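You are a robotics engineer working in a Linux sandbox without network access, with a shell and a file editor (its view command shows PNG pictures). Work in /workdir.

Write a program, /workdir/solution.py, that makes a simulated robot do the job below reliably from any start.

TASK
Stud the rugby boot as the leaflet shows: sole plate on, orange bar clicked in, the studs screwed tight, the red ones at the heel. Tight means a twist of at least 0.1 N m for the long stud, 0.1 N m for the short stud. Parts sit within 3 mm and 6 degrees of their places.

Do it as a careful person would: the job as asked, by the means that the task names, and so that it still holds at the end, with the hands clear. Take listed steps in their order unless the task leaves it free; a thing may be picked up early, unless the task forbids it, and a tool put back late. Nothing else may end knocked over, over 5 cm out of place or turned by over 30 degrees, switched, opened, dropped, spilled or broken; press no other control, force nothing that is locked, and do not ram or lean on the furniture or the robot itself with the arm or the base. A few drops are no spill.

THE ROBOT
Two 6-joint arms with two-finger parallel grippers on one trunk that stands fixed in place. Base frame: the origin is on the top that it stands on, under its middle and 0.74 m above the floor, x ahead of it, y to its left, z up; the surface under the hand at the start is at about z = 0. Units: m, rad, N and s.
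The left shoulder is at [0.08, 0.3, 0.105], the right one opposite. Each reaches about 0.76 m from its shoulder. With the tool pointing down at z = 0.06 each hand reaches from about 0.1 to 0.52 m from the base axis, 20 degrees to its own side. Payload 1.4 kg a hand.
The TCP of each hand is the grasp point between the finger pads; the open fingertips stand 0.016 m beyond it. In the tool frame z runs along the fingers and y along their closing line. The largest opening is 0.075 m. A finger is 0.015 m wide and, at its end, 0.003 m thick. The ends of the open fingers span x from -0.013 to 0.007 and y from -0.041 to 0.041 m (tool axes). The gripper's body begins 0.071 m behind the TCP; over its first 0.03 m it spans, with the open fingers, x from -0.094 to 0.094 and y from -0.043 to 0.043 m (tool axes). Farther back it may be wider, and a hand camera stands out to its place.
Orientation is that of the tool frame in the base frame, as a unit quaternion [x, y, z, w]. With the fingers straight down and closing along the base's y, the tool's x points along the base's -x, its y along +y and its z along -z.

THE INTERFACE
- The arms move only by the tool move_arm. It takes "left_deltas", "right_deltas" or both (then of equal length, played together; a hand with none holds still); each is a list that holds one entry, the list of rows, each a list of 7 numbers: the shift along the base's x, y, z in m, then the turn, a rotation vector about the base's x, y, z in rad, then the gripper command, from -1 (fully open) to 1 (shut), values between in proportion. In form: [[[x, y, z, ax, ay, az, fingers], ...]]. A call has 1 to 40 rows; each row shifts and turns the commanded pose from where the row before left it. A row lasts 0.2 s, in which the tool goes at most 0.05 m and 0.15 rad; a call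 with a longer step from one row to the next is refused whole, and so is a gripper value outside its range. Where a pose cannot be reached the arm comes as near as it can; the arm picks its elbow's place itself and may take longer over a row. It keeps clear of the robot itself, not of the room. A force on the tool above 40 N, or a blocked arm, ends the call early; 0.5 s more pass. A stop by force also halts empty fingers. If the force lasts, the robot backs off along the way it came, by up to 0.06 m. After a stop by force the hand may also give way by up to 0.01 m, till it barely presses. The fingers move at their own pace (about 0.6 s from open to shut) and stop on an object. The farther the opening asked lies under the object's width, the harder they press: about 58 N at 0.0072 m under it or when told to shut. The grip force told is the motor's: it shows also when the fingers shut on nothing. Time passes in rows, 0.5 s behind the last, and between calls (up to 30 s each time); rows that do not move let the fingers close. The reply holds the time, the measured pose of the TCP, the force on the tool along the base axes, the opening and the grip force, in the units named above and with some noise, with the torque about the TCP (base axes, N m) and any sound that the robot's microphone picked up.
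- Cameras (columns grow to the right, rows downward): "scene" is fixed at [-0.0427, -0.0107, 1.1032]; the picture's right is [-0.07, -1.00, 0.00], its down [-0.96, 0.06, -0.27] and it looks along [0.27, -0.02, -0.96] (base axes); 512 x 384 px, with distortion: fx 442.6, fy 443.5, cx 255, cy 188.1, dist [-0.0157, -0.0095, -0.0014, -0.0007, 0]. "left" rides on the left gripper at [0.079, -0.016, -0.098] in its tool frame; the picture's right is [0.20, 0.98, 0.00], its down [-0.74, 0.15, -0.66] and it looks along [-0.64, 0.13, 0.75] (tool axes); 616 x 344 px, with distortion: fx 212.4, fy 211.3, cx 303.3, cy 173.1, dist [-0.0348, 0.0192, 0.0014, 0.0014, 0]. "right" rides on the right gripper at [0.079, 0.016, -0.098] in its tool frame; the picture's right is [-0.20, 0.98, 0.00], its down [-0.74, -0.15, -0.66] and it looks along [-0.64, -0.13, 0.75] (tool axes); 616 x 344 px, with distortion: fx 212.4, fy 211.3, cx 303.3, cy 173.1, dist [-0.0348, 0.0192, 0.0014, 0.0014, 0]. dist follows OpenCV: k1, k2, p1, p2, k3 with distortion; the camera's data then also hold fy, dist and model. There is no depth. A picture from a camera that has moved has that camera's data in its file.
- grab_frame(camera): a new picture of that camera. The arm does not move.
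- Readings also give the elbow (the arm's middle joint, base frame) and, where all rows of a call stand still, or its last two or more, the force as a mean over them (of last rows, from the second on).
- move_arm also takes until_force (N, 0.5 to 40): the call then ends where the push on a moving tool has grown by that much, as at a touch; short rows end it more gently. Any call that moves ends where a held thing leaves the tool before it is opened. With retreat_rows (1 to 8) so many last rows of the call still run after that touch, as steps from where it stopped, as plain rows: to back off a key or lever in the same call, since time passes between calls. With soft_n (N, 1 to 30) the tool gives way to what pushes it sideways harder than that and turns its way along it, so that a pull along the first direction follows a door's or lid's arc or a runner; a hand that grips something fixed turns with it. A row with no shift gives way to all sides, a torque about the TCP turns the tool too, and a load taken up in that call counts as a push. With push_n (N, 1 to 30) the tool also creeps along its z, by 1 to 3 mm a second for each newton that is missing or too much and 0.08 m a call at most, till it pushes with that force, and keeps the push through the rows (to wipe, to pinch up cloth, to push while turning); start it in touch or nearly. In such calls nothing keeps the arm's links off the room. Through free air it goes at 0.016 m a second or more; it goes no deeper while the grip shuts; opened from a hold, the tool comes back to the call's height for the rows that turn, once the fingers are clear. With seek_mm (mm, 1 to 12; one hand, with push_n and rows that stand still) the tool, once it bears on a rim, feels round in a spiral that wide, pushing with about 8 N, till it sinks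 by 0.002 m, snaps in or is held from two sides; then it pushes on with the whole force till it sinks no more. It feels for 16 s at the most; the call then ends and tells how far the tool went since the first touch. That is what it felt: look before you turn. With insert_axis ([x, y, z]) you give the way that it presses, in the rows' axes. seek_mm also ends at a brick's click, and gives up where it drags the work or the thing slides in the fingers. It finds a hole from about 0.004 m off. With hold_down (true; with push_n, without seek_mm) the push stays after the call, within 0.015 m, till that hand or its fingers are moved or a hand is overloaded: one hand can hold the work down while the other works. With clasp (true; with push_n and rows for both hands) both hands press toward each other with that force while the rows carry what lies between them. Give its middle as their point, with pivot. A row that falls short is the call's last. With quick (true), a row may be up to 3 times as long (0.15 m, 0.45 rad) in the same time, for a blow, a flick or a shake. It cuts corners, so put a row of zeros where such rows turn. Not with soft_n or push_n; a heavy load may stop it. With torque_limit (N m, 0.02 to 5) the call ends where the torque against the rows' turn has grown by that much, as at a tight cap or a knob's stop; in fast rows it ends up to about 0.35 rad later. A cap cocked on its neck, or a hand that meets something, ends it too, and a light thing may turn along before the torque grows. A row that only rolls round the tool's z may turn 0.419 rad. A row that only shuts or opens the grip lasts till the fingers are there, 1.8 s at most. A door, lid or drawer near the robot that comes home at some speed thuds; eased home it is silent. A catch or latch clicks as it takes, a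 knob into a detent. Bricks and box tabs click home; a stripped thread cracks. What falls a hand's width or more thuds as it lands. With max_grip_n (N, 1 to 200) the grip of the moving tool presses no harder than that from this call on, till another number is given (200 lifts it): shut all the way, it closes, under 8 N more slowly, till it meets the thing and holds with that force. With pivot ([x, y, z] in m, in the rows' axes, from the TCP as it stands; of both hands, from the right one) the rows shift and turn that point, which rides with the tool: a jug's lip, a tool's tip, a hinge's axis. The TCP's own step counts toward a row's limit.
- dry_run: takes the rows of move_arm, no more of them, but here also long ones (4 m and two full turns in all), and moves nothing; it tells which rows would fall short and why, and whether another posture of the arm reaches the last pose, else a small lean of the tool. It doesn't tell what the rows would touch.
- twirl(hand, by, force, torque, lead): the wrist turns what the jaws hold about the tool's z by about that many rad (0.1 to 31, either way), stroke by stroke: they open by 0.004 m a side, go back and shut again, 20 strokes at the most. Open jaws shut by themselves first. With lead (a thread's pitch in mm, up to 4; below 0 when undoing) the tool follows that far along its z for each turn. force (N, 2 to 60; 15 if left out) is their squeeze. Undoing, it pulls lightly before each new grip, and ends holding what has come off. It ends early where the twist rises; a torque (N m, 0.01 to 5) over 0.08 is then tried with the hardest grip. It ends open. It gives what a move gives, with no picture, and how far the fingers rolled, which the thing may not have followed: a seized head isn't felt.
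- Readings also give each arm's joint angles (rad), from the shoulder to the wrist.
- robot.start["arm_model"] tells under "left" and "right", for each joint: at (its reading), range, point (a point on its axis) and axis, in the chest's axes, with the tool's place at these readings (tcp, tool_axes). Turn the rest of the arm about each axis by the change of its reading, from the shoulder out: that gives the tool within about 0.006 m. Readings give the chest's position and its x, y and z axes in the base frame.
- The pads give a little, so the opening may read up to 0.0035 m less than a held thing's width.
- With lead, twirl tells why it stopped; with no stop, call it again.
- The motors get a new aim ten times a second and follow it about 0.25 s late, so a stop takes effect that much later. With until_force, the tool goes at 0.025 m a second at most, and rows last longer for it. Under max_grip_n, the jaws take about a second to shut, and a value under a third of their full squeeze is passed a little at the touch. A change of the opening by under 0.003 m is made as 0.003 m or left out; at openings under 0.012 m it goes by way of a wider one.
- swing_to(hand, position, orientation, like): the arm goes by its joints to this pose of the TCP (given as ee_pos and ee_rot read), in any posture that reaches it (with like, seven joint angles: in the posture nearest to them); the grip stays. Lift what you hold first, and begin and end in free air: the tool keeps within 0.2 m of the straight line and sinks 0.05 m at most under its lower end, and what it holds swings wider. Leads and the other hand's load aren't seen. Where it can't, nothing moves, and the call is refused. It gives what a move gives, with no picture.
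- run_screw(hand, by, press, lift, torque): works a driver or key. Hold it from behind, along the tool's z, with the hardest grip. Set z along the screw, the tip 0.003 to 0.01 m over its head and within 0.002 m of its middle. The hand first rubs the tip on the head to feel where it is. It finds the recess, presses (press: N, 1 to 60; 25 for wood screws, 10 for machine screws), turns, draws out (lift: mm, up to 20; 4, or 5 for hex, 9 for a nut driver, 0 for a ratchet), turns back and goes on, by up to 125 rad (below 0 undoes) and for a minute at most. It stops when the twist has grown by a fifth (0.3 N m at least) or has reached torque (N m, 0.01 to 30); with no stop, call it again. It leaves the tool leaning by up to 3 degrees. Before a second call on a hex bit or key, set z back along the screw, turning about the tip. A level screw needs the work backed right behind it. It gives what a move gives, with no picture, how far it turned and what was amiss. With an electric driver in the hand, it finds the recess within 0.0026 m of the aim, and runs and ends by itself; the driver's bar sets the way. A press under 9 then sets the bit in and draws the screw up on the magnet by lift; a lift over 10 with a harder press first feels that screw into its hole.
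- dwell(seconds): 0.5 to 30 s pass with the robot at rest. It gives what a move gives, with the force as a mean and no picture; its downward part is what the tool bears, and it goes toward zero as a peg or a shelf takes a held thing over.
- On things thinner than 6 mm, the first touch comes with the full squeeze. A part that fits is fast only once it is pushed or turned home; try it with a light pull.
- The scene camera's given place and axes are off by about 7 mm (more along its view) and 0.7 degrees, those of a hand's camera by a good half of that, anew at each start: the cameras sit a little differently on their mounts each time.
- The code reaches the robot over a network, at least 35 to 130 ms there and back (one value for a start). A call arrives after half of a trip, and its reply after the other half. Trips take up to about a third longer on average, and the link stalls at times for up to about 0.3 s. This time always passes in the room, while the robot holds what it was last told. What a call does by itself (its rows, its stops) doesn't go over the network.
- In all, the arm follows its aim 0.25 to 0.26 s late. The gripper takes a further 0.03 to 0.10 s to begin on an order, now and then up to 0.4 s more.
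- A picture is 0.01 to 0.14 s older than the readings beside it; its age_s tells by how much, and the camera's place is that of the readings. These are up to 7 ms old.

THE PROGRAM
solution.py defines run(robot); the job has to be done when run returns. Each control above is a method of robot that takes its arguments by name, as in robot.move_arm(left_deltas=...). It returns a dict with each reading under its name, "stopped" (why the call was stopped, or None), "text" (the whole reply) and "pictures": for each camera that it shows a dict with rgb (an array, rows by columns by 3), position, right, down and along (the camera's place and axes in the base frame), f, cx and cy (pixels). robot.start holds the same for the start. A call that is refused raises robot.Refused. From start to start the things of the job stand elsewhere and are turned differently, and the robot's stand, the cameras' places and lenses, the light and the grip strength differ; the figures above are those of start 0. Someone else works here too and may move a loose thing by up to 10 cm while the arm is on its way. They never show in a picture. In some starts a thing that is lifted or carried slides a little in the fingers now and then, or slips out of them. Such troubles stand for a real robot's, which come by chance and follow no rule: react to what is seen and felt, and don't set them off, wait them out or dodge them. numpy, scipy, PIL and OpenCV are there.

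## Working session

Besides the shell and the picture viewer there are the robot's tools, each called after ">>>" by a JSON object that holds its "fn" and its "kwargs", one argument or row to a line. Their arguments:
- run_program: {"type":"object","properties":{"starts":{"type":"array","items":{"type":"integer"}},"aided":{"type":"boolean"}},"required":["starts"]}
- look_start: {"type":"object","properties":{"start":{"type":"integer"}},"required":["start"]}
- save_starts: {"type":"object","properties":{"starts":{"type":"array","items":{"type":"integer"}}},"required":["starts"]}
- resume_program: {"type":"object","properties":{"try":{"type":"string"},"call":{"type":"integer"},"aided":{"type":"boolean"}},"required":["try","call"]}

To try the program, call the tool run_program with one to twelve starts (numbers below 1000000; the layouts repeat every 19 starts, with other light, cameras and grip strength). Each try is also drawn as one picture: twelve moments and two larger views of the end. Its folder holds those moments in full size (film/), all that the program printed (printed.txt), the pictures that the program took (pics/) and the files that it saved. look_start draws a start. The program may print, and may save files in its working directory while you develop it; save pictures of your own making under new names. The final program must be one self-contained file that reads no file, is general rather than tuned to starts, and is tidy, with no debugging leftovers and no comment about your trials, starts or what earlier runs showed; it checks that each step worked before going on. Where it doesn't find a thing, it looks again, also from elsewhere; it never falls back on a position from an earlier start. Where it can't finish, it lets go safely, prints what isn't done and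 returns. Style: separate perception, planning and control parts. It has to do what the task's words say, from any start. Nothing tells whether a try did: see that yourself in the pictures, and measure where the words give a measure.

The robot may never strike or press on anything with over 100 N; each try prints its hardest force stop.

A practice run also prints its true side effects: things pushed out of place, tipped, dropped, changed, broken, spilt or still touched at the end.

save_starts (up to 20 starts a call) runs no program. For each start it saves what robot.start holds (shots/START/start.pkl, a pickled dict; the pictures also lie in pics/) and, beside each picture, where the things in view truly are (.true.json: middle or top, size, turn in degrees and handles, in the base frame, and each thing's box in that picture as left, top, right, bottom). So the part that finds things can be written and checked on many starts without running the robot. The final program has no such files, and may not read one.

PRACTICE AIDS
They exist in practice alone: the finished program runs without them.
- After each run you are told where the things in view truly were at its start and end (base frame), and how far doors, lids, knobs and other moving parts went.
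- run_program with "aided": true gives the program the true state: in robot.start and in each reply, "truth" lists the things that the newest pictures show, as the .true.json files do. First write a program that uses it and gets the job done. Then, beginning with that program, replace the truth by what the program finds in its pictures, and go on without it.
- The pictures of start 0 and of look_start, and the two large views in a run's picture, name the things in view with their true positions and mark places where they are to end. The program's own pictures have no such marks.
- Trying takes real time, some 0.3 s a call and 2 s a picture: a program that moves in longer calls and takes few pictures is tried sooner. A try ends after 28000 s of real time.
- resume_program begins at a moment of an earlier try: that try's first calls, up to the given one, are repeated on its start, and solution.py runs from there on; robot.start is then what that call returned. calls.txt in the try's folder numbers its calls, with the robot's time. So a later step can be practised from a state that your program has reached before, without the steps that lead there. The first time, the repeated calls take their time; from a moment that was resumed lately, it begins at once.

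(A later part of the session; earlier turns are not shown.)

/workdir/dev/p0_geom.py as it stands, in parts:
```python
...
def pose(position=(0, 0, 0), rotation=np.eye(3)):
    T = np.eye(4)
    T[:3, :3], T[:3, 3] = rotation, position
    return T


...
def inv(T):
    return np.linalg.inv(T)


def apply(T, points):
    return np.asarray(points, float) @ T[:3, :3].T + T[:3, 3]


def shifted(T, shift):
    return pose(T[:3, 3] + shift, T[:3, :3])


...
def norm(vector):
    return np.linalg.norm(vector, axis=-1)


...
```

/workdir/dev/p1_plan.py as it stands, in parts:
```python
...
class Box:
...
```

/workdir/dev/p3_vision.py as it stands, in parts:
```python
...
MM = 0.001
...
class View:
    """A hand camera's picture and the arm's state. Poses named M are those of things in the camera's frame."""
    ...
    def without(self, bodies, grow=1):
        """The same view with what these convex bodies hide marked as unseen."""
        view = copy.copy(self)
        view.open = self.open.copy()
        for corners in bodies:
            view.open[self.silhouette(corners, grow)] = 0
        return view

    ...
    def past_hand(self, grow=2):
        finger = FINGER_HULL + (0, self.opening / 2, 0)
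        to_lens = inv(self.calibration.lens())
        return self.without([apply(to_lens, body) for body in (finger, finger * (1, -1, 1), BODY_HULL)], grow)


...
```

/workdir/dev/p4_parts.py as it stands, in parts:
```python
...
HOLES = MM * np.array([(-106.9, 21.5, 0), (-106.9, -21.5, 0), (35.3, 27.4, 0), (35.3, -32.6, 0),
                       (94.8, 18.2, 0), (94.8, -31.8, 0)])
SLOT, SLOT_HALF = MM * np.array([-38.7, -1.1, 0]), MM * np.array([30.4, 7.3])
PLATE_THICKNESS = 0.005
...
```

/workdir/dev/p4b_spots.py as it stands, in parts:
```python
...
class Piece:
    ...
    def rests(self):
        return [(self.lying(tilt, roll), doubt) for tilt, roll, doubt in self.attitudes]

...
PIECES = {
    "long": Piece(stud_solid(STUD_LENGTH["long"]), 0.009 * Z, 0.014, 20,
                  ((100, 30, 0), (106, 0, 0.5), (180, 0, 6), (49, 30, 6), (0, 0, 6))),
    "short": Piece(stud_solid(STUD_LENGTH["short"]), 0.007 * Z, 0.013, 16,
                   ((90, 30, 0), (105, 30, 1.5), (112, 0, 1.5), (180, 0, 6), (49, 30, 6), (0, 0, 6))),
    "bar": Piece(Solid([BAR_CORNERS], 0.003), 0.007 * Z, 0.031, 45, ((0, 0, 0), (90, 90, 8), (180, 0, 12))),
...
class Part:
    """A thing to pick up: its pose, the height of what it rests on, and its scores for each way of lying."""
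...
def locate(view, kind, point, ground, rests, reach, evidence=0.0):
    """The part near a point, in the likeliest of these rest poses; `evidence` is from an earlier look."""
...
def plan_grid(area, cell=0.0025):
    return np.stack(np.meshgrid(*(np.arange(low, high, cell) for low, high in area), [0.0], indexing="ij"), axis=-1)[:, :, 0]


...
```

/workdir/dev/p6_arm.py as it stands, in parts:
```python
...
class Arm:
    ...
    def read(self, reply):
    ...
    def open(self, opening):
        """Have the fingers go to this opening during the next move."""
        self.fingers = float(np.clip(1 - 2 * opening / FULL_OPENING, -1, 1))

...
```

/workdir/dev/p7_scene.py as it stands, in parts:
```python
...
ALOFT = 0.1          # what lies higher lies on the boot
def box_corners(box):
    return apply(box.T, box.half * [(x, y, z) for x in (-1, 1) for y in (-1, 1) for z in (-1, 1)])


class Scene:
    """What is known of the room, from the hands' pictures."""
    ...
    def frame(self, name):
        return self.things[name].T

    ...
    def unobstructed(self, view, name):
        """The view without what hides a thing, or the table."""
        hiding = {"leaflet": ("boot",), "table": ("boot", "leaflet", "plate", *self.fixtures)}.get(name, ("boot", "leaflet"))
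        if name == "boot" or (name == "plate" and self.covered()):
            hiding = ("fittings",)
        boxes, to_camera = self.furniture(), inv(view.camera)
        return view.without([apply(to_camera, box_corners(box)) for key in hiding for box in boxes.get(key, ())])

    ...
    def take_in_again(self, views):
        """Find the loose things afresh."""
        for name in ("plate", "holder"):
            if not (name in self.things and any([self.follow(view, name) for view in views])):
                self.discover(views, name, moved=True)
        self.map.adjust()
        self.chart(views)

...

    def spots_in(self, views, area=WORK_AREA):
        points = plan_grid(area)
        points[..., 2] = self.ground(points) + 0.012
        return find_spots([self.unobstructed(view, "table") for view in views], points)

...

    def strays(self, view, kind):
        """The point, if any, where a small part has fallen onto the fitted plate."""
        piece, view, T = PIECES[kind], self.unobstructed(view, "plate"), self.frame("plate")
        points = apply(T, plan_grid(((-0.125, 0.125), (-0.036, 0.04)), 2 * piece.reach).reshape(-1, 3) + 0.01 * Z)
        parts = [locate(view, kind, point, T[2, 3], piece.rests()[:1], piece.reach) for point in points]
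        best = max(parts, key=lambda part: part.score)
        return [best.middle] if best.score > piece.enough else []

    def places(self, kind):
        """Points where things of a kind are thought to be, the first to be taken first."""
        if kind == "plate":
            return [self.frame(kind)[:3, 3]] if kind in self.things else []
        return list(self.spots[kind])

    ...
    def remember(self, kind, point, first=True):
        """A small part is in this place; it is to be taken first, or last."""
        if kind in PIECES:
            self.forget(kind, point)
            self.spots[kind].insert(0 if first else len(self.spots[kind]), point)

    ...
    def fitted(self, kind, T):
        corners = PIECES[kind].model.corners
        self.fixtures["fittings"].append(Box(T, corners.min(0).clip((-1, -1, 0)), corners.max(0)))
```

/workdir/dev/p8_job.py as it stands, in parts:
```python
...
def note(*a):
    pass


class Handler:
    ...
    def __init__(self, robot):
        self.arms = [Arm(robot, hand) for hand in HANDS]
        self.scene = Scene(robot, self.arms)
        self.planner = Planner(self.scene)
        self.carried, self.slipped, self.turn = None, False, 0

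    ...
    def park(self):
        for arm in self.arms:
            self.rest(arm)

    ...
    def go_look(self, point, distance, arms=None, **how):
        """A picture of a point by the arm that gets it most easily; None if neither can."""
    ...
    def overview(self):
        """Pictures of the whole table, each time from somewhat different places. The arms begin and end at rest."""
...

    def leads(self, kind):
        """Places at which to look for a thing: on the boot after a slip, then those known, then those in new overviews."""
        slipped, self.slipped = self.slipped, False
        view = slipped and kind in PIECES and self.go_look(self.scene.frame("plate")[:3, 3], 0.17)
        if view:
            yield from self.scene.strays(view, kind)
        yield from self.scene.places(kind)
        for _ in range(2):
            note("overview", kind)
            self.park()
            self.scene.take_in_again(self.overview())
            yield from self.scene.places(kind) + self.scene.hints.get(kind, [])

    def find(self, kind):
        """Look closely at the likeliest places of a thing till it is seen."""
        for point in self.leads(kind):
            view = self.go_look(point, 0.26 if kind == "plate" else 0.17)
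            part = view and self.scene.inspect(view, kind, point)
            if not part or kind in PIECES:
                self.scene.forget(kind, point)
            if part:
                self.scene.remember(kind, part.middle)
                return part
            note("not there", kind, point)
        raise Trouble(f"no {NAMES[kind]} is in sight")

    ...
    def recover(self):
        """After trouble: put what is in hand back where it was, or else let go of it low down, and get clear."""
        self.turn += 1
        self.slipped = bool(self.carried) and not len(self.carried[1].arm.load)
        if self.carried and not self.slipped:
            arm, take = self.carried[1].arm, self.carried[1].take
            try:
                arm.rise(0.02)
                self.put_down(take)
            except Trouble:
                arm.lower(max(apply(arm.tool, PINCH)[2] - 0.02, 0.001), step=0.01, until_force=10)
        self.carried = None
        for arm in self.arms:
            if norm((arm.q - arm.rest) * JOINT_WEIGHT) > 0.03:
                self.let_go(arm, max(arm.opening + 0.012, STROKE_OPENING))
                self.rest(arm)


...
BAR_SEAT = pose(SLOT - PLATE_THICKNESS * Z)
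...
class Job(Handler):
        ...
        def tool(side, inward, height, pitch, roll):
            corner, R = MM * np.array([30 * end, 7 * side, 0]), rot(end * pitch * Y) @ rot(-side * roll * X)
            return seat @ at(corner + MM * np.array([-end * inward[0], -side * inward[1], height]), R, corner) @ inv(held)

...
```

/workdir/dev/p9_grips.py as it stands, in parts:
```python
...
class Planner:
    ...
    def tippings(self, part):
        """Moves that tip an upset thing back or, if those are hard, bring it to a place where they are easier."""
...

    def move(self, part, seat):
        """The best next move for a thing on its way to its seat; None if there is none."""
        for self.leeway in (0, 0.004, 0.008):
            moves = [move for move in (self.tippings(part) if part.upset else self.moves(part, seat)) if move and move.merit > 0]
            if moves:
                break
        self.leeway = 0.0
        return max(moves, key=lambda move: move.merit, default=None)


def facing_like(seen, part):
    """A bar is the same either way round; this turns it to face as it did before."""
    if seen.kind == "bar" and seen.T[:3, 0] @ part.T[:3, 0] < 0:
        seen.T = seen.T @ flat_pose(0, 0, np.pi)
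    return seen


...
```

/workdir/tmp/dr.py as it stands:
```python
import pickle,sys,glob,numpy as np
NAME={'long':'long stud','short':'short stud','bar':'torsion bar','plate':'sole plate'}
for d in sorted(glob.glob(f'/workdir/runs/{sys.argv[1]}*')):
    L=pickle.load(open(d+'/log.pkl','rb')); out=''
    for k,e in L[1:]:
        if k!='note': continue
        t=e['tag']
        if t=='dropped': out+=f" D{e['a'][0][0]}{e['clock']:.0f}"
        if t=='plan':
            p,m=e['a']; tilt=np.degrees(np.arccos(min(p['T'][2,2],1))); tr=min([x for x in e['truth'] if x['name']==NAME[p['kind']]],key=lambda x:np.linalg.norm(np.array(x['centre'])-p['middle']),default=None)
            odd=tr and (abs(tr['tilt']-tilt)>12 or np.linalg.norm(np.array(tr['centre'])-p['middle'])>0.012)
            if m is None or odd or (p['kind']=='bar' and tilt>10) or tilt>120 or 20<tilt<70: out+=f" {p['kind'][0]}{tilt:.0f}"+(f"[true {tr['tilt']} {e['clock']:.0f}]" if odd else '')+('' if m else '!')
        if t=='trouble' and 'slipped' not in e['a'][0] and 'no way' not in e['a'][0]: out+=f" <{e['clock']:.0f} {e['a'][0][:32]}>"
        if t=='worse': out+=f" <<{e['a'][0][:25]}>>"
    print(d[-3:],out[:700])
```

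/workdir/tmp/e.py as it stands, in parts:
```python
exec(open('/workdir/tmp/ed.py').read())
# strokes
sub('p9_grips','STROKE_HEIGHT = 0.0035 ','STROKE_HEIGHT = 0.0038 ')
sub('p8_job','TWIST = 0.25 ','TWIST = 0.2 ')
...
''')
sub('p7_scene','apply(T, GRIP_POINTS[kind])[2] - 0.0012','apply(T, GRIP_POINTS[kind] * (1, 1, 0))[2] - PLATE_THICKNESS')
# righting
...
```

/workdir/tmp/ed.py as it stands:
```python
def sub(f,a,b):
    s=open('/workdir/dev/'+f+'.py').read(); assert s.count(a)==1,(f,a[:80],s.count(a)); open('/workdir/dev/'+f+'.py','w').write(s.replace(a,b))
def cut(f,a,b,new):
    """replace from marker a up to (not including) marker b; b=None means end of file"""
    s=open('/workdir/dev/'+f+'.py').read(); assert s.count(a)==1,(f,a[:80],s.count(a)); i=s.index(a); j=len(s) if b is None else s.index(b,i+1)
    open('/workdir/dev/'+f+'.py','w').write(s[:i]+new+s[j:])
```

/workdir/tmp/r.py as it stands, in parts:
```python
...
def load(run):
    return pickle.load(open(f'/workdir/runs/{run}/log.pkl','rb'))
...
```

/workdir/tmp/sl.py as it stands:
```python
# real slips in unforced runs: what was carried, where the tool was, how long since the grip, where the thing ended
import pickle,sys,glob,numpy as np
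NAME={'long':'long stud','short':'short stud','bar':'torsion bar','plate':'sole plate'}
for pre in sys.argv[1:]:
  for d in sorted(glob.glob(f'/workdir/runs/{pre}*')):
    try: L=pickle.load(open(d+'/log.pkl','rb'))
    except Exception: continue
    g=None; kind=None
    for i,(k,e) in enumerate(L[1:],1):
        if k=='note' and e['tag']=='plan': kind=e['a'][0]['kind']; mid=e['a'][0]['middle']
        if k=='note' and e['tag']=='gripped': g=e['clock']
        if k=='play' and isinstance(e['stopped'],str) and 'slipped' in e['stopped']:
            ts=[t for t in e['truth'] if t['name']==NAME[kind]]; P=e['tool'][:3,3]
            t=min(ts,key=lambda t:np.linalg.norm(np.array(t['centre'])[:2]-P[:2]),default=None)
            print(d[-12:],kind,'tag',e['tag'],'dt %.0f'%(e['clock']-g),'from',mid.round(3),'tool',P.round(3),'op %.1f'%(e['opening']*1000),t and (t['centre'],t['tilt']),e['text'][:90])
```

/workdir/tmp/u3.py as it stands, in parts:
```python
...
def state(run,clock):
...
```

```bash
cd /workdir && cat > tmp/e1.py <<'E'
exec(open('/workdir/tmp/ed.py').read())
cut('p9_grips','    def move(self, part, seat):','def facing_like','''    def move(self, part, seat):
        """The best next move for a thing on its way to its seat; None if there is none. The plate may be seen
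        a little too low to be gripped clear of the table, so it is planned for as lying on it."""
        lift = max(MM - part.ground, 0) if part.kind == "plate" else 0
        part = Part(part.kind, shifted(part.T, lift * Z), part.ground + lift)
        for self.leeway in (0, 0.004, 0.008):
            moves = [move for move in (self.tippings(part) if part.upset else self.moves(part, seat)) if move and move.merit > 0]
            if moves:
                break
        self.leeway = 0.0
        for move in moves:
            move.take = shifted(move.take, -lift * Z)
        return max(moves, key=lambda move: move.merit, default=None)


''')
cut('p7_scene','    def strays(self, view, kind):','    def places(self','''    def strays(self, view, kind):
        """The point, if any, where a small part has fallen onto the fitted plate. The slot would pass for the bar."""
        piece, T = PIECES[kind], self.frame("plate")
        slot = box_corners(Box(T @ pose(SLOT), (*-SLOT_HALF, -PLATE_THICKNESS), (*SLOT_HALF, 0)))
        view = self.unobstructed(view, "plate").without([apply(inv(view.camera), slot)], 2)
        points = apply(T, plan_grid(((-0.125, 0.125), (-0.036, 0.04)), 2 * piece.reach).reshape(-1, 3) + 0.01 * Z)
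        parts = [locate(view, kind, point, T[2, 3], piece.rests()[:1], piece.reach) for point in points]
        best = max(parts, key=lambda part: part.score)
        return [best.middle] if best.score > piece.enough else []

''')
sub('p7_scene','''        """A small part is in this place; it is to be taken first, or last."""
        if kind in PIECES:''','''        """A small part is in this place on the table; it is to be taken first, or last."""
        if kind in PIECES and point[2] < ALOFT:''')
cut('p8_job','    def leads(self, kind):','    def find(self, kind):','''    def strays(self, kind):
        """Look whether a small part lies on the boot."""
        view = kind in PIECES and self.go_look(self.scene.frame("plate")[:3, 3], 0.17)
        return self.scene.strays(view, kind) if view else []

    def leads(self, kind):
        """Places at which to look for a thing: on the boot if it slipped there, those known, those that new
        overviews show, and the boot again."""
        slip, self.slip = self.slip, None
        if slip is not None and self.scene.over_boot(slip):
            yield from self.strays(kind)
        yield from self.scene.places(kind)
        for _ in range(2):
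            note("overview", kind)
            self.park()
            self.scene.take_in_again(self.overview())
            yield from self.scene.places(kind) + self.scene.hints.get(kind, [])
        yield from self.strays(kind)

''')
sub('p8_job','self.carried, self.slipped, self.turn = None, False, 0','self.carried, self.slip, self.turn = None, None, 0')
sub('p8_job','''        self.slipped = bool(self.carried) and not len(self.carried[1].arm.load)
        if self.carried and not self.slipped:
            arm, take''','''        if self.carried and not len(self.carried[1].arm.load):
            self.slip = self.carried[1].arm.tool[:3, 3]
        elif self.carried:
            arm, take''')
sub('p7_scene','''    def spots_in(self''','''    def over_boot(self, point):
        return (abs(apply(inv(self.frame("boot")), point)[:2]) < (0.22, 0.14)).all()

    def spots_in(self''')
E
python tmp/e1.py && ./mk && cat > tmp/sy2.py <<'E'
# strays on the plate, offline: the first view after each slip
exec(open("/workdir/tmp/u3.py").read().split("\nif __name__")[0])
for run in sys.argv[1:]:
  L=load(run); ts=[(e['clock'],e['a'][0]) for k,e in L[1:] if k=='note' and e['tag']=='dropped' and e['a'][0]!='plate']
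  for t,kind in ts[:2]:
    e=[e for k,e in L[1:] if k=='view' and e['hand'] and e['clock']>t][0]
    job=state(run,e['clock']); sc=job.scene; arm={a.hand:a for a in job.arms}[e['hand']]; arm.calibration.values=e['values']
    v=View({**e['pic'],'rgb':cv2.imdecode(e['pic']['rgb'],1)},arm.calibration,e['q'],e['lag'],e['opening']).past_hand(); P=sc.frame('plate')
    if kind!='bar': sc.fitted('bar',P@BAR_SEAT)
    loose=[]
    for t in e['truth']:
        c=np.array(t['centre'])
        if t['name'] in KN and t['name']!='torsion bar' and c[2]>0.1:
            if t['tilt']<10: sc.fitted(KN[t['name']],P@pose(HOLES[norm(apply(P,HOLES)-c).argmin()]+0.003*Z))
            else: loose.append((c*1000).round())
    out=''; S=[]; _l=locate
    def spy(*a,**k): p=_l(*a,**k); S.append(p); return p
    for kd in ((kind,) if kind=='bar' else ('short','long')):
        S.clear(); Scene.strays.__globals__['locate']=spy; r=sc.strays(v,kd); Scene.strays.__globals__['locate']=_l; b=max(S,key=lambda p:p.score)
        out+=f" {kd} {(apply(inv(P),b.middle)*1000).round()} s{b.score:.0f}/{PIECES[kd].enough}"
    print(run,round(e['clock']),out,loose,flush=True)
E
python tmp/sy2.py 045_start103 045_start106 045_start107 045_start111 045_start105 045_start110
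```

```text
045_start103 163  bar [80. -7.  7.] s52/45 []
045_start106 159  bar [64. -1.  7.] s58/45 []
045_start107 312  bar [80. -2.  7.] s60/45 []
045_start111 173  bar [ 4. -7.  7.] s55/45 []
045_start105 306  short [-106.  -23.    8.] s13/16 long [ 26. -39.   8.] s14/20 []
045_start105 358  short [-99. -20.   8.] s13/16 long [-111.  -22.    8.] s16/20 []
045_start110 429  short [ 97. -34.   8.] s18/16 long [ 84. -39.   8.] s17/20 []
045_start110 476  short [ 97. -32.   8.] s17/16 long [100. -32.   8.] s16/20 []
```

```bash
cd /workdir && python - <<'E'
exec(open('/workdir/tmp/ed.py').read())
sub('p7_scene','return [best.middle] if best.score > piece.enough else []','return [best.middle] if best.score > 1.5 * piece.enough else []')
E
./mk dev/y7.py && python tmp/u1.py 2 | cut -c1-200 | head -12
```

```text
 2 |p0 R0.1 45>ST|b0 L0.7 15>ST|l100 R0.3 0>ST|l100 L0.3 30>ST|s106 L0.6 -30>75|s0 R1.2 25>25|s90 R0.5 -5>ST|s90 R0.4 -10>ST 18s 
      plate [ 734. -160.] yawoff 91 roll 0.00 | slack 0.26 gap 3.0 ball 14[ 0.004 -0.03   0.014] obs 10/21 | slack 1.13 gap 1.2 ball 0[0.004 0.03  0.014] self/table
```

>>> {"fn": "run_program", "kwargs": {
  "starts": [106,111,95,97,107,103,116,99],
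  "aided": true
}}

```text
start 106: the program ran to its end; ended at 2129 s after 923 calls; force stops 1, the hardest at 40 N; side effects: none; picture: runs/046_start106/film.png
truly, at the start (base frame, m): sole plate middle [0.256, 0.443, 0.015], turned -21.0 degrees; torsion bar middle [0.294, 0.235, 0.007], turned -121.0 degrees; long stud middle [0.42, -0.092, 0.009], turned 114.0 degrees; long stud middle [0.364, -0.164, 0.009], turned 84.0 degrees; short stud middle [0.233, -0.088, 0.02], turned -124.0 degrees; short stud middle [0.204, -0.131, 0.02], turned -124.0 degrees; short stud middle [0.537, -0.064, 0.009], turned -59.0 degrees; short stud middle [0.473, -0.236, 0.009], turned 115.0 degrees; sole plate rest middle [0.257, 0.446, 0.006], turned -21.0 degrees; stud holder middle [0.226, -0.146, 0.008], turned -124.0 degrees; leaflet middle [0.708, -0.008, 0.133], turned -82.0 degrees
truly, at the end (base frame, m): sole plate middle [0.367, 0.1, 0.14], turned -90.0 degrees; torsion bar middle [0.369, 0.137, 0.145], turned -90.0 degrees; long stud middle [0.348, 0.205, 0.155], turned 25.0 degrees; long stud middle [0.391, 0.205, 0.155], turned 171.0 degrees; short stud middle [0.36, 0.083, 0.152], turned 143.0 degrees; short stud middle [0.397, 0.063, 0.153], turned -129.0 degrees; short stud middle [0.337, 0.063, 0.153], turned -29.0 degrees; short stud middle [0.388, 0.003, 0.153], turned 21.0 degrees; sole plate rest middle [0.257, 0.446, 0.006], turned -21.0 degrees; stud holder middle [0.226, -0.146, 0.008], turned -123.0 degrees
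Stopped: no grey stud is in sight. Not done: screw a grey stud tight in hole 6

start 111: the program ran to its end; ended at 1306 s after 626 calls; force stops 0; side effects: none; picture: runs/046_start111/film.png
truly, at the start (base frame, m): sole plate middle [0.389, 0.276, 0.015], turned -19.0 degrees; torsion bar middle [0.192, -0.034, 0.007], turned -91.0 degrees; long stud middle [0.461, -0.176, 0.009], turned 25.0 degrees; long stud middle [0.155, -0.373, 0.009], turned -63.0 degrees; short stud middle [0.191, -0.146, 0.009], turned 12.0 degrees; short stud middle [0.256, -0.294, 0.01], turned 124.0 degrees; short stud middle [0.524, -0.318, 0.009], turned -65.0 degrees; short stud middle [0.343, -0.457, 0.009], turned 55.0 degrees; sole plate rest middle [0.39, 0.279, 0.006], turned -19.0 degrees; stud holder middle [0.32, -0.33, 0.008], turned -90.0 degrees; leaflet middle [0.649, -0.064, 0.133], turned -97.0 degrees
truly, at the end (base frame, m): sole plate middle [0.367, -0.05, 0.14], turned -90.0 degrees; torsion bar middle [0.369, -0.013, 0.145], turned -91.0 degrees; long stud middle [0.391, 0.055, 0.155], turned 110.0 degrees; long stud middle [0.348, 0.055, 0.155], turned 0.0 degrees; short stud middle [0.388, -0.147, 0.153], turned 163.0 degrees; short stud middle [0.338, -0.147, 0.152], turned -49.0 degrees; short stud middle [0.337, -0.087, 0.153], turned -99.0 degrees; short stud middle [0.397, -0.087, 0.153], turned 131.0 degrees; stud holder middle [0.32, -0.33, 0.008], turned -90.0 degrees; sole plate rest middle [0.39, 0.28, 0.006], turned -19.0 degrees
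The boot is studded.

start 95: the program ran to its end; ended at 1366 s after 629 calls; force stops 0; side effects: none; picture: runs/046_start95/film.png
truly, at the start (base frame, m): sole plate middle [0.509, 0.336, 0.015], turned -9.0 degrees; torsion bar middle [0.256, 0.108, 0.007], turned 61.0 degrees; long stud middle [0.43, -0.173, 0.009], turned 2.0 degrees; long stud middle [0.293, -0.332, 0.022], turned -90.0 degrees; short stud middle [0.428, -0.287, 0.009], turned 61.0 degrees; short stud middle [0.482, -0.372, 0.009], turned -43.0 degrees; stud holder middle [0.32, -0.28, 0.008], turned -90.0 degrees; sole plate rest middle [0.51, 0.34, 0.006], turned -9.0 degrees; leaflet middle [0.616, -0.069, 0.133], turned -104.0 degrees
truly, at the end (base frame, m): sole plate middle [0.366, 0.0, 0.14], turned -90.0 degrees; torsion bar middle [0.369, 0.037, 0.145], turned 90.0 degrees; long stud middle [0.348, 0.105, 0.155], turned 139.0 degrees; short stud middle [0.337, -0.037, 0.153], turned -122.0 degrees; short stud middle [0.397, -0.037, 0.153], turned 159.0 degrees; short stud middle [0.338, -0.097, 0.153], turned 176.0 degrees; short stud middle [0.388, -0.097, 0.153], turned 159.0 degrees; stud holder middle [0.319, -0.28, 0.008], turned -90.0 degrees; sole plate rest middle [0.509, 0.341, 0.006], turned -9.0 degrees
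The boot is studded.

start 97: the program ran to its end; ended at 1284 s after 604 calls; force stops 0; side effects: none; picture: runs/046_start97/film.png
truly, at the start (base frame, m): sole plate middle [0.735, -0.157, 0.015], turned -112.0 degrees; torsion bar middle [0.491, 0.121, 0.007], turned -107.0 degrees; long stud middle [0.287, -0.16, 0.009], turned 162.0 degrees; long stud middle [0.071, 0.113, 0.009], turned 52.0 degrees; short stud middle [0.265, 0.177, 0.009], turned 69.0 degrees; short stud middle [0.197, 0.115, 0.02], turned -153.0 degrees; short stud middle [0.225, -0.153, 0.009], turned -15.0 degrees; leaflet middle [0.383, -0.396, 0.133], turned -179.0 degrees; stud holder middle [0.209, 0.091, 0.008], turned -153.0 degrees; sole plate rest middle [0.738, -0.158, 0.006], turned -112.0 degrees
truly, at the end (base frame, m): sole plate middle [0.4, -0.067, 0.14], turned -180.0 degrees; torsion bar middle [0.437, -0.069, 0.145], turned -179.0 degrees; long stud middle [0.505, -0.092, 0.155], turned 114.0 degrees; long stud middle [0.505, -0.048, 0.155], turned -90.0 degrees; short stud middle [0.363, -0.097, 0.153], turned 41.0 degrees; short stud middle [0.303, -0.038, 0.153], turned -41.0 degrees; short stud middle [0.303, -0.088, 0.153], turned 167.0 degrees; short stud middle [0.363, -0.037, 0.153], turned -34.0 degrees; leaflet middle [0.383, -0.396, 0.133], turned -179.0 degrees
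The boot is studded.

start 107: the program ran to its end; ended at 1366 s after 626 calls; force stops 0; side effects: none; picture: runs/046_start107/film.png
truly, at the start (base frame, m): sole plate middle [0.278, 0.281, 0.015], turned -20.0 degrees; torsion bar middle [0.291, 0.002, 0.007], turned 143.0 degrees; long stud middle [0.467, -0.267, 0.009], turned -88.0 degrees; long stud middle [0.306, -0.369, 0.009], turned 95.0 degrees; short stud middle [0.215, -0.154, 0.02], turned -73.0 degrees; short stud middle [0.363, -0.25, 0.009], turned 166.0 degrees; short stud middle [0.41, -0.28, 0.009], turned 134.0 degrees; short stud middle [0.465, -0.311, 0.009], turned 135.0 degrees; sole plate rest middle [0.279, 0.284, 0.006], turned -20.0 degrees; stud holder middle [0.256, -0.196, 0.008], turned -73.0 degrees; leaflet middle [0.656, -0.077, 0.133], turned -98.0 degrees
truly, at the end (base frame, m): sole plate middle [0.367, 0.0, 0.14], turned -90.0 degrees; torsion bar middle [0.369, 0.037, 0.145], turned 91.0 degrees; long stud middle [0.348, 0.105, 0.155], turned -119.0 degrees; long stud middle [0.391, 0.105, 0.155], turned 110.0 degrees; short stud middle [0.338, -0.097, 0.153], turned -73.0 degrees; short stud middle [0.337, -0.037, 0.153], turned 81.0 degrees; short stud middle [0.388, -0.097, 0.153], turned 161.0 degrees; short stud middle [0.397, -0.037, 0.153], turned 141.0 degrees; sole plate rest middle [0.279, 0.284, 0.006], turned -20.0 degrees; stud holder middle [0.255, -0.196, 0.008], turned -72.0 degrees
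The boot is studded.

start 103: the program ran to its end; ended at 2359 s after 982 calls; force stops 0; side effects: none; picture: runs/046_start103/film.png
truly, at the start (base frame, m): sole plate middle [0.298, 0.267, 0.015], turned 1.0 degrees; torsion bar middle [0.218, 0.02, 0.007], turned 64.0 degrees; long stud middle [0.35, -0.223, 0.009], turned -33.0 degrees; long stud middle [0.241, -0.47, 0.009], turned 0.0 degrees; short stud middle [0.185, -0.107, 0.009], turned -77.0 degrees; short stud middle [0.221, -0.182, 0.009], turned -65.0 degrees; short stud middle [0.427, -0.338, 0.009], turned -63.0 degrees; short stud middle [0.315, -0.465, 0.009], turned 19.0 degrees; stud holder middle [0.27, -0.33, 0.008], turned -90.0 degrees; sole plate rest middle [0.298, 0.27, 0.006], turned 1.0 degrees; leaflet middle [0.55, -0.066, 0.133], turned -111.0 degrees
truly, at the end (base frame, m): sole plate middle [0.317, -0.05, 0.14], turned -90.0 degrees; torsion bar middle [0.319, -0.013, 0.145], turned 90.0 degrees; long stud middle [0.341, 0.055, 0.155], turned -30.0 degrees; long stud middle [0.298, 0.055, 0.155], turned 117.0 degrees; short stud middle [0.545, -0.269, 0.012], turned 110.0 degrees; stud holder middle [0.27, -0.33, 0.008], turned -90.0 degrees; sole plate rest middle [0.298, 0.27, 0.006], turned 1.0 degrees
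Stopped: no grey stud is in sight. Not done: screw a grey stud tight in hole 6

start 116: the program ran to its end; ended at 1800 s after 840 calls; force stops 0; side effects: none; picture: runs/046_start116/film.png
truly, at the start (base frame, m): sole plate middle [0.735, -0.157, 0.015], turned -112.0 degrees; torsion bar middle [0.491, 0.121, 0.007], turned -107.0 degrees; long stud middle [0.287, -0.16, 0.009], turned 162.0 degrees; long stud middle [0.071, 0.113, 0.009], turned 52.0 degrees; short stud middle [0.265, 0.177, 0.009], turned 69.0 degrees; short stud middle [0.197, 0.115, 0.02], turned -153.0 degrees; short stud middle [0.225, -0.153, 0.009], turned -15.0 degrees; leaflet middle [0.383, -0.396, 0.133], turned -179.0 degrees; stud holder middle [0.209, 0.091, 0.008], turned -153.0 degrees; sole plate rest middle [0.738, -0.158, 0.006], turned -112.0 degrees
truly, at the end (base frame, m): sole plate middle [0.4, -0.067, 0.14], turned -180.0 degrees; torsion bar middle [0.437, -0.069, 0.145], turned 0.0 degrees; long stud middle [0.505, -0.092, 0.155], turned -137.0 degrees; long stud middle [0.505, -0.049, 0.155], turned -60.0 degrees; short stud middle [0.363, -0.097, 0.153], turned 56.0 degrees; short stud middle [0.363, -0.037, 0.153], turned 171.0 degrees; short stud middle [0.303, -0.038, 0.153], turned -97.0 degrees; short stud middle [0.303, -0.088, 0.153], turned -81.0 degrees; leaflet middle [0.383, -0.396, 0.133], turned -179.0 degrees
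The boot is studded.

start 99: the program ran to its end; ended at 495 s after 243 calls; force stops 0; side effects: none; picture: runs/046_start99/film.png
truly, at the start (base frame, m): sole plate middle [0.294, 0.353, 0.015], turned 16.0 degrees; long stud middle [0.347, -0.228, 0.022], turned -90.0 degrees; long stud middle [0.41, -0.414, 0.009], turned 54.0 degrees; short stud middle [0.25, -0.149, 0.009], turned 37.0 degrees; short stud middle [0.14, -0.212, 0.009], turned 21.0 degrees; short stud middle [0.456, -0.229, 0.009], turned 16.0 degrees; short stud middle [0.459, -0.348, 0.009], turned -174.0 degrees; stud holder middle [0.32, -0.28, 0.008], turned -90.0 degrees; sole plate rest middle [0.293, 0.357, 0.006], turned 16.0 degrees; leaflet middle [0.619, -0.067, 0.133], turned -82.0 degrees
truly, at the end (base frame, m): sole plate middle [0.424, 0.171, 0.01], turned -55.0 degrees; torsion bar middle [0.201, 0.112, 0.007], turned 24.0 degrees; long stud middle [0.347, -0.228, 0.022], turned -90.0 degrees; long stud middle [0.41, -0.414, 0.009], turned 54.0 degrees; short stud middle [0.25, -0.149, 0.009], turned 37.0 degrees; short stud middle [0.14, -0.212, 0.009], turned 21.0 degrees; short stud middle [0.456, -0.229, 0.009], turned 16.0 degrees; short stud middle [0.459, -0.348, 0.009], turned -174.0 degrees; sole plate rest middle [0.293, 0.357, 0.006], turned 16.0 degrees; stud holder middle [0.32, -0.28, 0.008], turned -90.0 degrees
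Stopped: the sole plate does not sit right in the fingers. Not done: put the sole plate on; click the orange bar in; screw a red stud tight in hole 1; screw a red stud tight in hole 2; screw a grey stud tight in hole 3; screw a grey stud tight in hole 4; screw a grey stud tight in hole 5; screw a grey stud tight in hole 6
```

```bash
cd /workdir && python tmp/dr.py 046; python tmp/n.py 046_start106 dropped plan trouble worse "not there" gone overview | cut -c1-150 | tail -48; python tmp/n.py 046_start99 dropped plan trouble worse "not there" gone overview "in hand" gripped| cut -c1-170 | head -16
```

```text
103  Db161 b90 b90 Db322 Db533 b90 Dl709 Dl751 Ds963 Ds1108 Ds1148 s90[true 106 1269] s90[true 106 1313] <1324 the arm does not reach there> s90[true 106 1339] <1349 the arm does not reach there> s90[true 106 1363] <1620 no grey stud is in sight> <1741 no grey stud is in sight> <1864 no grey stud is in sight> <1992 no grey stud is in sight> <2115 no grey stud is in sight> <2226 no grey stud is in sight> <2345 no grey stud is in sight>
106  Db149 Db241 Dl394 Dl447 Ds766 Ds804 Ds857 s0[true 154 972] s180[true 154 985] s0[true 154 1000] s112[true 154 1012] s180 <1424 no grey stud is in sight> <1539 no grey stud is in sight> <1656 no grey stud is in sight> <1772 no grey stud is in sight> <1887 no grey stud is in sight> <2001 no grey stud is in sight> <2114 no grey stud is in sight>
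107  Dp121 Db252 Db353 b90 b90 Dl615 Dl660 s0[true 90 911] Ds996 Ds1026 Ds1057
111  Db148 Db291 b1[true 180 368] b179 b0[true 180 381] Db397 b91 b90 Dl605 Dl655 Ds904 Ds935 s49[true 112 944] Ds1002
116  Dp109 Db273 b91 b90 Db444 b91[true 180 464] b90[true 180 475] b0[true 180 477] b90[true 180 490] b90 b0[true 180 525] b90[true 180 537] <549 the orange bar could not be take> b0[true 180 612] Db632 b179 b91 b91 <855 the orange bar has not clicked i> Dl1047 Dl1122 Ds1321 Ds1373 <1423 the arm does not reach there> Ds1504 s180
t95  Dp105 Db250 Db353 Dl559 Dl603 s105[true 90 815] Ds838 Ds894 Ds984 s180
t97  Dp115 Db297 Dl456 Dl510 Ds799 Ds836 Ds893
t99  Dp123 p10[true 169 185] p10[true 169 198] <221 the sole plate does not sit righ> p10[true 169 244] p10[true 169 257] <277 the sole plate does not sit righ> p11[true 169 300] <320 the sole plate does not sit righ> p11[true 169 343] <366 the sole plate does not sit righ> p11[true 170 389] p11[true 170 402] p11[true 170 414] <435 the sole plate does not sit righ> p10[true 170 457] <478 the sole plate does not sit righ>
561 plan: long[499, 47, 8] y83 t100 s59 L m0.81 -30>70  || [496, 46, 9] y83 t100
619 plan: long[527, -51, 8] y65 t100 s47 L m0.34 40>40 ST [542, 92]  || [525, -51, 9] y161 t100
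659 plan: long[542, 92, 8] y110 t100 s42 L m0.39 20>20 ST [500, 91]  || [540, 92, 9] y-155 t100
693 plan: long[501, 91, 8] y80 t100 s46 L m0.81 -30>70  || [497, 91, 9] y176 t100
746 plan: short[474, -234, 9] y115 t90 s28 R m0.82 -30>60  || [473, -236, 9] y115 t90
766 dropped: short 3 [488.0,-168.0,143.4]  || [496, -119, 9] y-20 t90
766 trouble: it slipped from the fingers  || [496, -119, 9] y-20 t90
778 plan: short[233, -89, 22] y35 t0 s27 L m1.34 25>25  || [233, -88, 20] y-124 t0
804 dropped: short 10 [394.7,62.7,212.0]  || [360, 83, 152] y143 t106
804 trouble: it slipped from the fingers  || [360, 83, 152] y143 t106
835 plan: short[548, -73, 8] y-110 t105 s38 R m0.31 30>30 ST [542, -177]  || [546, -70, 9] y-110 t106
857 dropped: short 9 [526.8,-153.2,39.6]  || [510, -132, 13] y-147 t154
857 trouble: it slipped from the fingers  || [510, -132, 13] y-147 t154
869 plan: short[206, -131, 22] y-69 t0 s29 L m1.41 30>30  || [204, -131, 20] y-124 t0
916 overview: short  || [397, 63, 153] y-129 t0
972 plan: short[512, -135, 14] y119 t0 s34 R m1.44 35>35  || [510, -132, 13] y-147 t154
979 gone: short[512, -135, 14] y119 t0 s34  || [510, -132, 13] y-147 t154
985 plan: short[513, -132, 10] y172 t180 s29 R m0.49 40>-29 ST [500, -93]  || [510, -132, 13] y-147 t154
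993 gone: short[513, -132, 10] y172 t180 s29  || [510, -132, 13] y-147 t154
1000 plan: short[512, -134, 14] y-126 t0 s40 R m1.44 35>35  || [510, -132, 13] y-147 t154
1008 gone: short[512, -134, 14] y-126 t0 s40  || [510, -132, 13] y-147 t154
1012 plan: short[516, -130, 9] y58 t112 s23 R m0.09 20>20 ST [455, -220]  || [510, -132, 13] y-147 t154
1043 plan: short[456, -215, 10] y56 t180 s26 R m0.49 40>-29 ST [454, -222]  || [455, -216, 12] y58 t180
1071 plan: short[457, -223, 8] y-85 t90 s41 R m0.97 -30>60  || [456, -221, 9] y95 t90
1116 overview: short  || [337, 63, 153] y-29 t0
1175 plan: short[503, -121, 8] y-106 t90 s41 R m0.47 20>20 ST [456, -138]  || [501, -119, 9] y76 t90
1204 plan: short[456, -137, 8] y-76 t90 s37 R m0.97 -30>60  || [453, -134, 9] y104 t90
1320 overview: short  || [388, 3, 153] y21 t0
1372 overview: short  || [388, 3, 153] y21 t0
1424 trouble: no grey stud is in sight  || [388, 3, 153] y21 t0
1440 overview: short  || [388, 3, 153] y21 t0
1486 overview: short  || [388, 3, 153] y21 t0
1539 trouble: no grey stud is in sight  || [388, 3, 153] y21 t0
1556 overview: short  || [388, 3, 153] y21 t0
1602 overview: short  || [388, 3, 153] y21 t0
1656 trouble: no grey stud is in sight  || [388, 3, 153] y21 t0
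1672 overview: short  || [388, 3, 153] y21 t0
1718 overview: short  || [388, 3, 153] y21 t0
1772 trouble: no grey stud is in sight  || [388, 3, 153] y21 t0
1788 overview: short  || [388, 3, 153] y21 t0
1835 overview: short  || [388, 3, 153] y21 t0
1887 trouble: no grey stud is in sight  || [388, 3, 153] y21 t0
1902 overview: short  || [388, 3, 153] y21 t0
1949 overview: short  || [388, 3, 153] y21 t0
2001 trouble: no grey stud is in sight  || [388, 3, 153] y21 t0
2015 overview: short  || [388, 3, 153] y21 t0
2063 overview: short  || [388, 3, 153] y21 t0
2114 trouble: no grey stud is in sight  || [388, 3, 153] y21 t0
== 046_start99
86 plan: plate[299, 355, 17] y16 t0 s0 L m0.32 25>25  || [294, 353, 15] y16 t0
116 gripped: 13.8  || [295, 355, 15] y18 t1
123 dropped: plate 11 [369.2,76.0,206.6]  || [417, 172, 11] y-63 t169
123 trouble: it slipped from the fingers  || [417, 172, 11] y-63 t169
130 overview: plate  || [417, 172, 11] y-63 t169
185 plan: plate[423, 168, 12] y-61 t10 s0 L m1.32 36>35  || [417, 172, 11] y-63 t169
194 gone: plate[423, 168, 12] y-61 t10 s0  || [417, 172, 11] y-63 t169
198 plan: plate[423, 168, 12] y-61 t10 s0 L m1.32 36>35  || [417, 172, 11] y-63 t169
215 gripped: 13.4  || [416, 171, 11] y-62 t169
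221 in hand: plate T[-29.0, -13.4, 34.3][-144.9, 0.0, -0.0] None T[387.7, 42.5, 200.9][146.0, 0.0, -89.8] 0.5  || [369, 3, 187] y-91 t179
221 trouble: the sole plate does not sit right in the fingers  || [369, 3, 187] y-91 t179
244 plan: plate[424, 167, 12] y-60 t10 s0 L m1.33 36>35  || [418, 171, 11] y-62 t169
253 gone: plate[424, 167, 12] y-60 t10 s0  || [418, 171, 11] y-62 t169
257 plan: plate[424, 167, 12] y-60 t10 s0 L m1.33 36>35  || [418, 171, 11] y-62 t169
271 gripped: 13.4  || [418, 170, 11] y-61 t169
```

```bash
cd /workdir && python tmp/n.py 046_start103 dropped plan trouble worse "not there" gone overview | cut -c1-150 | tail -62 | head -40; python - <<'E'
import pickle
L=pickle.load(open('/workdir/runs/046_start106/log.pkl','rb'))
for k,e in L[1:]:
    if k=='play' and e['stopped'] and 'force' in str(e['stopped']): print(e['clock'],e['tag'],e['stopped'][:200],e['tool'][:3,3],e['opening'])
E
```

```text
608 plan: bar[188, 47, 7] y-46 t90 s75 L m0.38 -20>49 ST [178, 52]  || [188, 43, 7] y-46 t90
635 plan: bar[185, 49, 7] y-134 t0 s93 R m1.42 30>30  || [185, 46, 7] y45 t0
691 plan: long[352, -218, 8] y-33 t100 s30 R m0.14 -5>-5 ST [186, 46]  || [350, -223, 9] y-33 t100
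709 dropped: long 10 [379.6,-140.8,189.8]  || [434, -333, 9] y-117 t100
709 trouble: it slipped from the fingers  || [434, -333, 9] y-117 t100
734 plan: long[243, -462, 8] y1 t100 s46 R m0.50 -25>75  || [241, -470, 9] y0 t100
751 dropped: long 6 [436.4,-328.6,174.4]  || [434, -333, 9] y-117 t100
751 trouble: it slipped from the fingers  || [434, -333, 9] y-117 t100
757 overview: long  || [426, -420, 9] y-37 t100
808 plan: long[437, -326, 8] y-23 t100 s33 R m0.33 25>25 ST [497, -400]  || [434, -333, 9] y-117 t100
842 plan: long[502, -404, 8] y-111 t100 s47 R m0.76 -30>70  || [500, -410, 9] y153 t100
891 plan: long[426, -416, 8] y-121 t100 s36 R m0.81 -30>70  || [426, -420, 9] y-37 t100
942 plan: short[186, -106, 8] y-73 t90 s25 R m0.44 20>20 ST [184, 132]  || [185, -107, 9] y-77 t90
963 dropped: short 9 [187.9,128.8,61.3]  || [208, 47, 9] y-93 t106
963 trouble: it slipped from the fingers  || [208, 47, 9] y-93 t106
994 plan: short[221, -178, 9] y-64 t90 s29 R m0.44 -20>-20 ST [188, -186]  || [221, -182, 9] y-65 t90
1039 plan: short[183, -177, 8] y115 t105 s23 R m0.73 -30>75  || [183, -184, 9] y115 t106
1089 plan: short[434, -350, 8] y-112 t105 s27 R m0.74 -30>75  || [433, -356, 9] y-111 t106
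1108 dropped: short 10 [406.7,-230.3,170.1]  || [347, -87, 153] y176 t0
1108 trouble: it slipped from the fingers  || [347, -87, 153] y176 t0
1131 plan: short[319, -458, 8] y19 t90 s28 R m0.82 -25>65  || [315, -465, 9] y19 t90
1148 dropped: short 8 [374.1,-220.2,181.6]  || [347, -87, 153] y176 t0
1148 trouble: it slipped from the fingers  || [347, -87, 153] y176 t0
1158 overview: short  || [347, -87, 153] y176 t0
1220 plan: short[404, -301, 8] y-52 t90 s33 R m0.79 -20>70  || [401, -306, 9] y-51 t90
1269 plan: short[211, 45, 9] y-86 t90 s19 R m0.45 30>30 ST [271, 180]  || [208, 47, 9] y-93 t106
1313 plan: short[270, 177, 9] y-170 t90 s32 L m0.78 -30>60  || [275, 174, 9] y-176 t106
1324 trouble: the arm does not reach there  || [275, 174, 9] y-176 t106
1339 plan: short[271, 177, 9] y-168 t90 s32 L m0.45 -30>60  || [275, 174, 9] y-176 t106
1349 trouble: the arm does not reach there  || [275, 174, 9] y-176 t106
1363 plan: short[270, 177, 9] y-170 t90 s35 R m0.41 25>25 ST [183, -177]  || [275, 174, 9] y-176 t106
1406 not there: short [185.7,-178.8,11.9]  || [189, -187, 9] y129 t90
1406 overview: short  || [189, -187, 9] y129 t90
1465 plan: short[187, -182, 8] y129 t90 s34 R m0.98 -30>60  || [189, -187, 9] y129 t90
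1510 overview: short  || [338, -147, 153] y163 t0
1561 overview: short  || [338, -147, 153] y163 t0
1612 not there: short [547.5,-282.5,12.0]  || [545, -269, 12] y110 t90
1620 trouble: no grey stud is in sight  || [347, -87, 153] y176 t0
1637 overview: short  || [338, -147, 153] y163 t0
1682 overview: short  || [338, -147, 153] y163 t0
1027.9 at part stopped in row 1 (right hand): the force on the tool passed its limit at 40 N (the readings are from after the stop); the commanded pose is now the measured one [ 0.52668595 -0.13202398  0.01659805] 0.0209
```

```bash
cd /workdir && cat > tmp/sy3.py <<'E'
exec(open("/workdir/tmp/u3.py").read().split("\nif __name__")[0])
run=sys.argv[1]; L=load(run); ims=[]
for t in map(float,sys.argv[2:]):
    e=[e for k,e in L[1:] if k=='view' and e['hand'] and e['clock']<=t][-1]
    job=state(run,e['clock']); sc=job.scene; arm={a.hand:a for a in job.arms}[e['hand']]; arm.calibration.values=e['values']
    v=View({**e['pic'],'rgb':cv2.imdecode(e['pic']['rgb'],1)},arm.calibration,e['q'],e['lag'],e['opening']).past_hand(); P=sc.frame('plate')
    sc.fitted('bar',P@BAR_SEAT); loose=[]
    for t in e['truth']:
        c=np.array(t['centre'])
        if t['name'] in KN and t['name']!='torsion bar' and c[2]>0.1:
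            if t['tilt']<10: sc.fitted(KN[t['name']],P@pose(HOLES[norm(apply(P,HOLES)-c).argmin()]+0.005*Z))
            else: loose.append((apply(inv(P),c)*1000).round())
    S=[]; _l=locate
    def spy(*a,**k): p=_l(*a,**k); S.append(p); return p
    Scene.strays.__globals__['locate']=spy; r=sc.strays(v,'short'); Scene.strays.__globals__['locate']=_l; S.sort(key=lambda p:-p.score)
    print(round(e['clock']),[((apply(inv(P),b.middle)*1000).round().tolist(),round(b.score)) for b in S[:3]],loose,flush=True)
    ims.append(v.rgb*(0.5+0.5*sc.unobstructed(v,'plate').open[...,None]))
cv2.imwrite('/workdir/tmp/a.png',np.hstack(ims)[...,::-1])
E
python - <<'E'
import pickle
L=pickle.load(open('/workdir/runs/046_start106/log.pkl','rb'))
print([(round(e['clock']),e['hand']) for k,e in L[1:] if k=='view' and (800<e['clock']<840 or 1400<e['clock']<1430)])
E
python tmp/sy3.py 046_start106 825 1424
```

```text
[(816, 'left'), (835, 'right'), (1404, 'right'), (1406, 'right'), (1414, 'right'), (1424, 'left')]
816 [([81.0, -38.0, 9.0], 14), ([97.0, -31.0, 9.0], 11), ([12.0, -8.0, 9.0], 10)] [array([ 14., -13.,  10.])]
1414 [([60.0, 34.0, 9.0], 15), ([60.0, 34.0, 9.0], 15), ([65.0, 33.0, 9.0], 12)] [array([ 14., -13.,  10.])][ WARN:0@10.768] global loadsave.cpp:1063 imwrite_ Unsupported depth image for selected encoder is fallbacked to CV_8U.
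```

View /workdir/tmp/a.png

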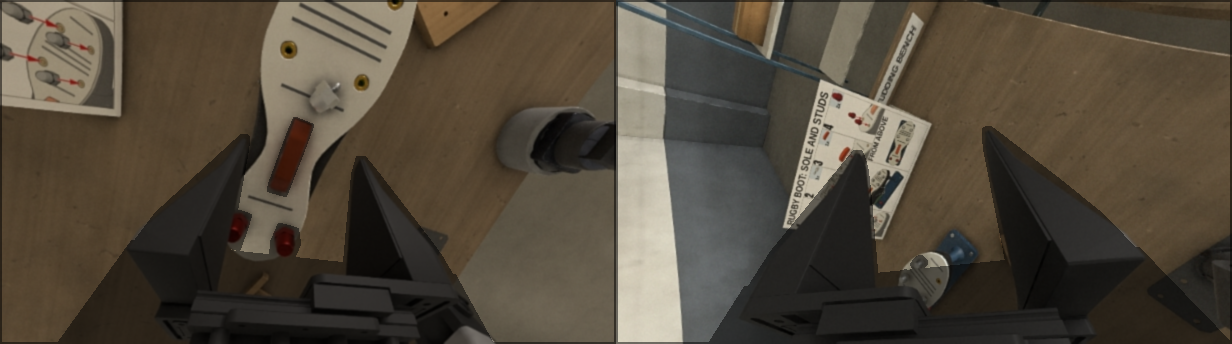

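```bash
cd /workdir && sed -i 's/piece.rests()\[:1\], piece.reach/piece.rests()[:3], piece.reach/' dev/p7_scene.py && ./mk && time python tmp/sy3.py 046_start106 825 1425 2>&1 | grep -v WARN
```

```text
816 [([14.0, -9.0, 9.0], 18), ([86.0, -38.0, 8.0], 16), ([14.0, -9.0, 9.0], 15)] [array([ 14., -13.,  10.])]
1424 [([13.0, -8.0, 9.0], 24), ([13.0, -8.0, 9.0], 18), ([81.0, -38.0, 9.0], 16)] [array([ 14., -13.,  10.])]
real	0m42.562s
user	0m42.667s
sys	0m0.092s
```

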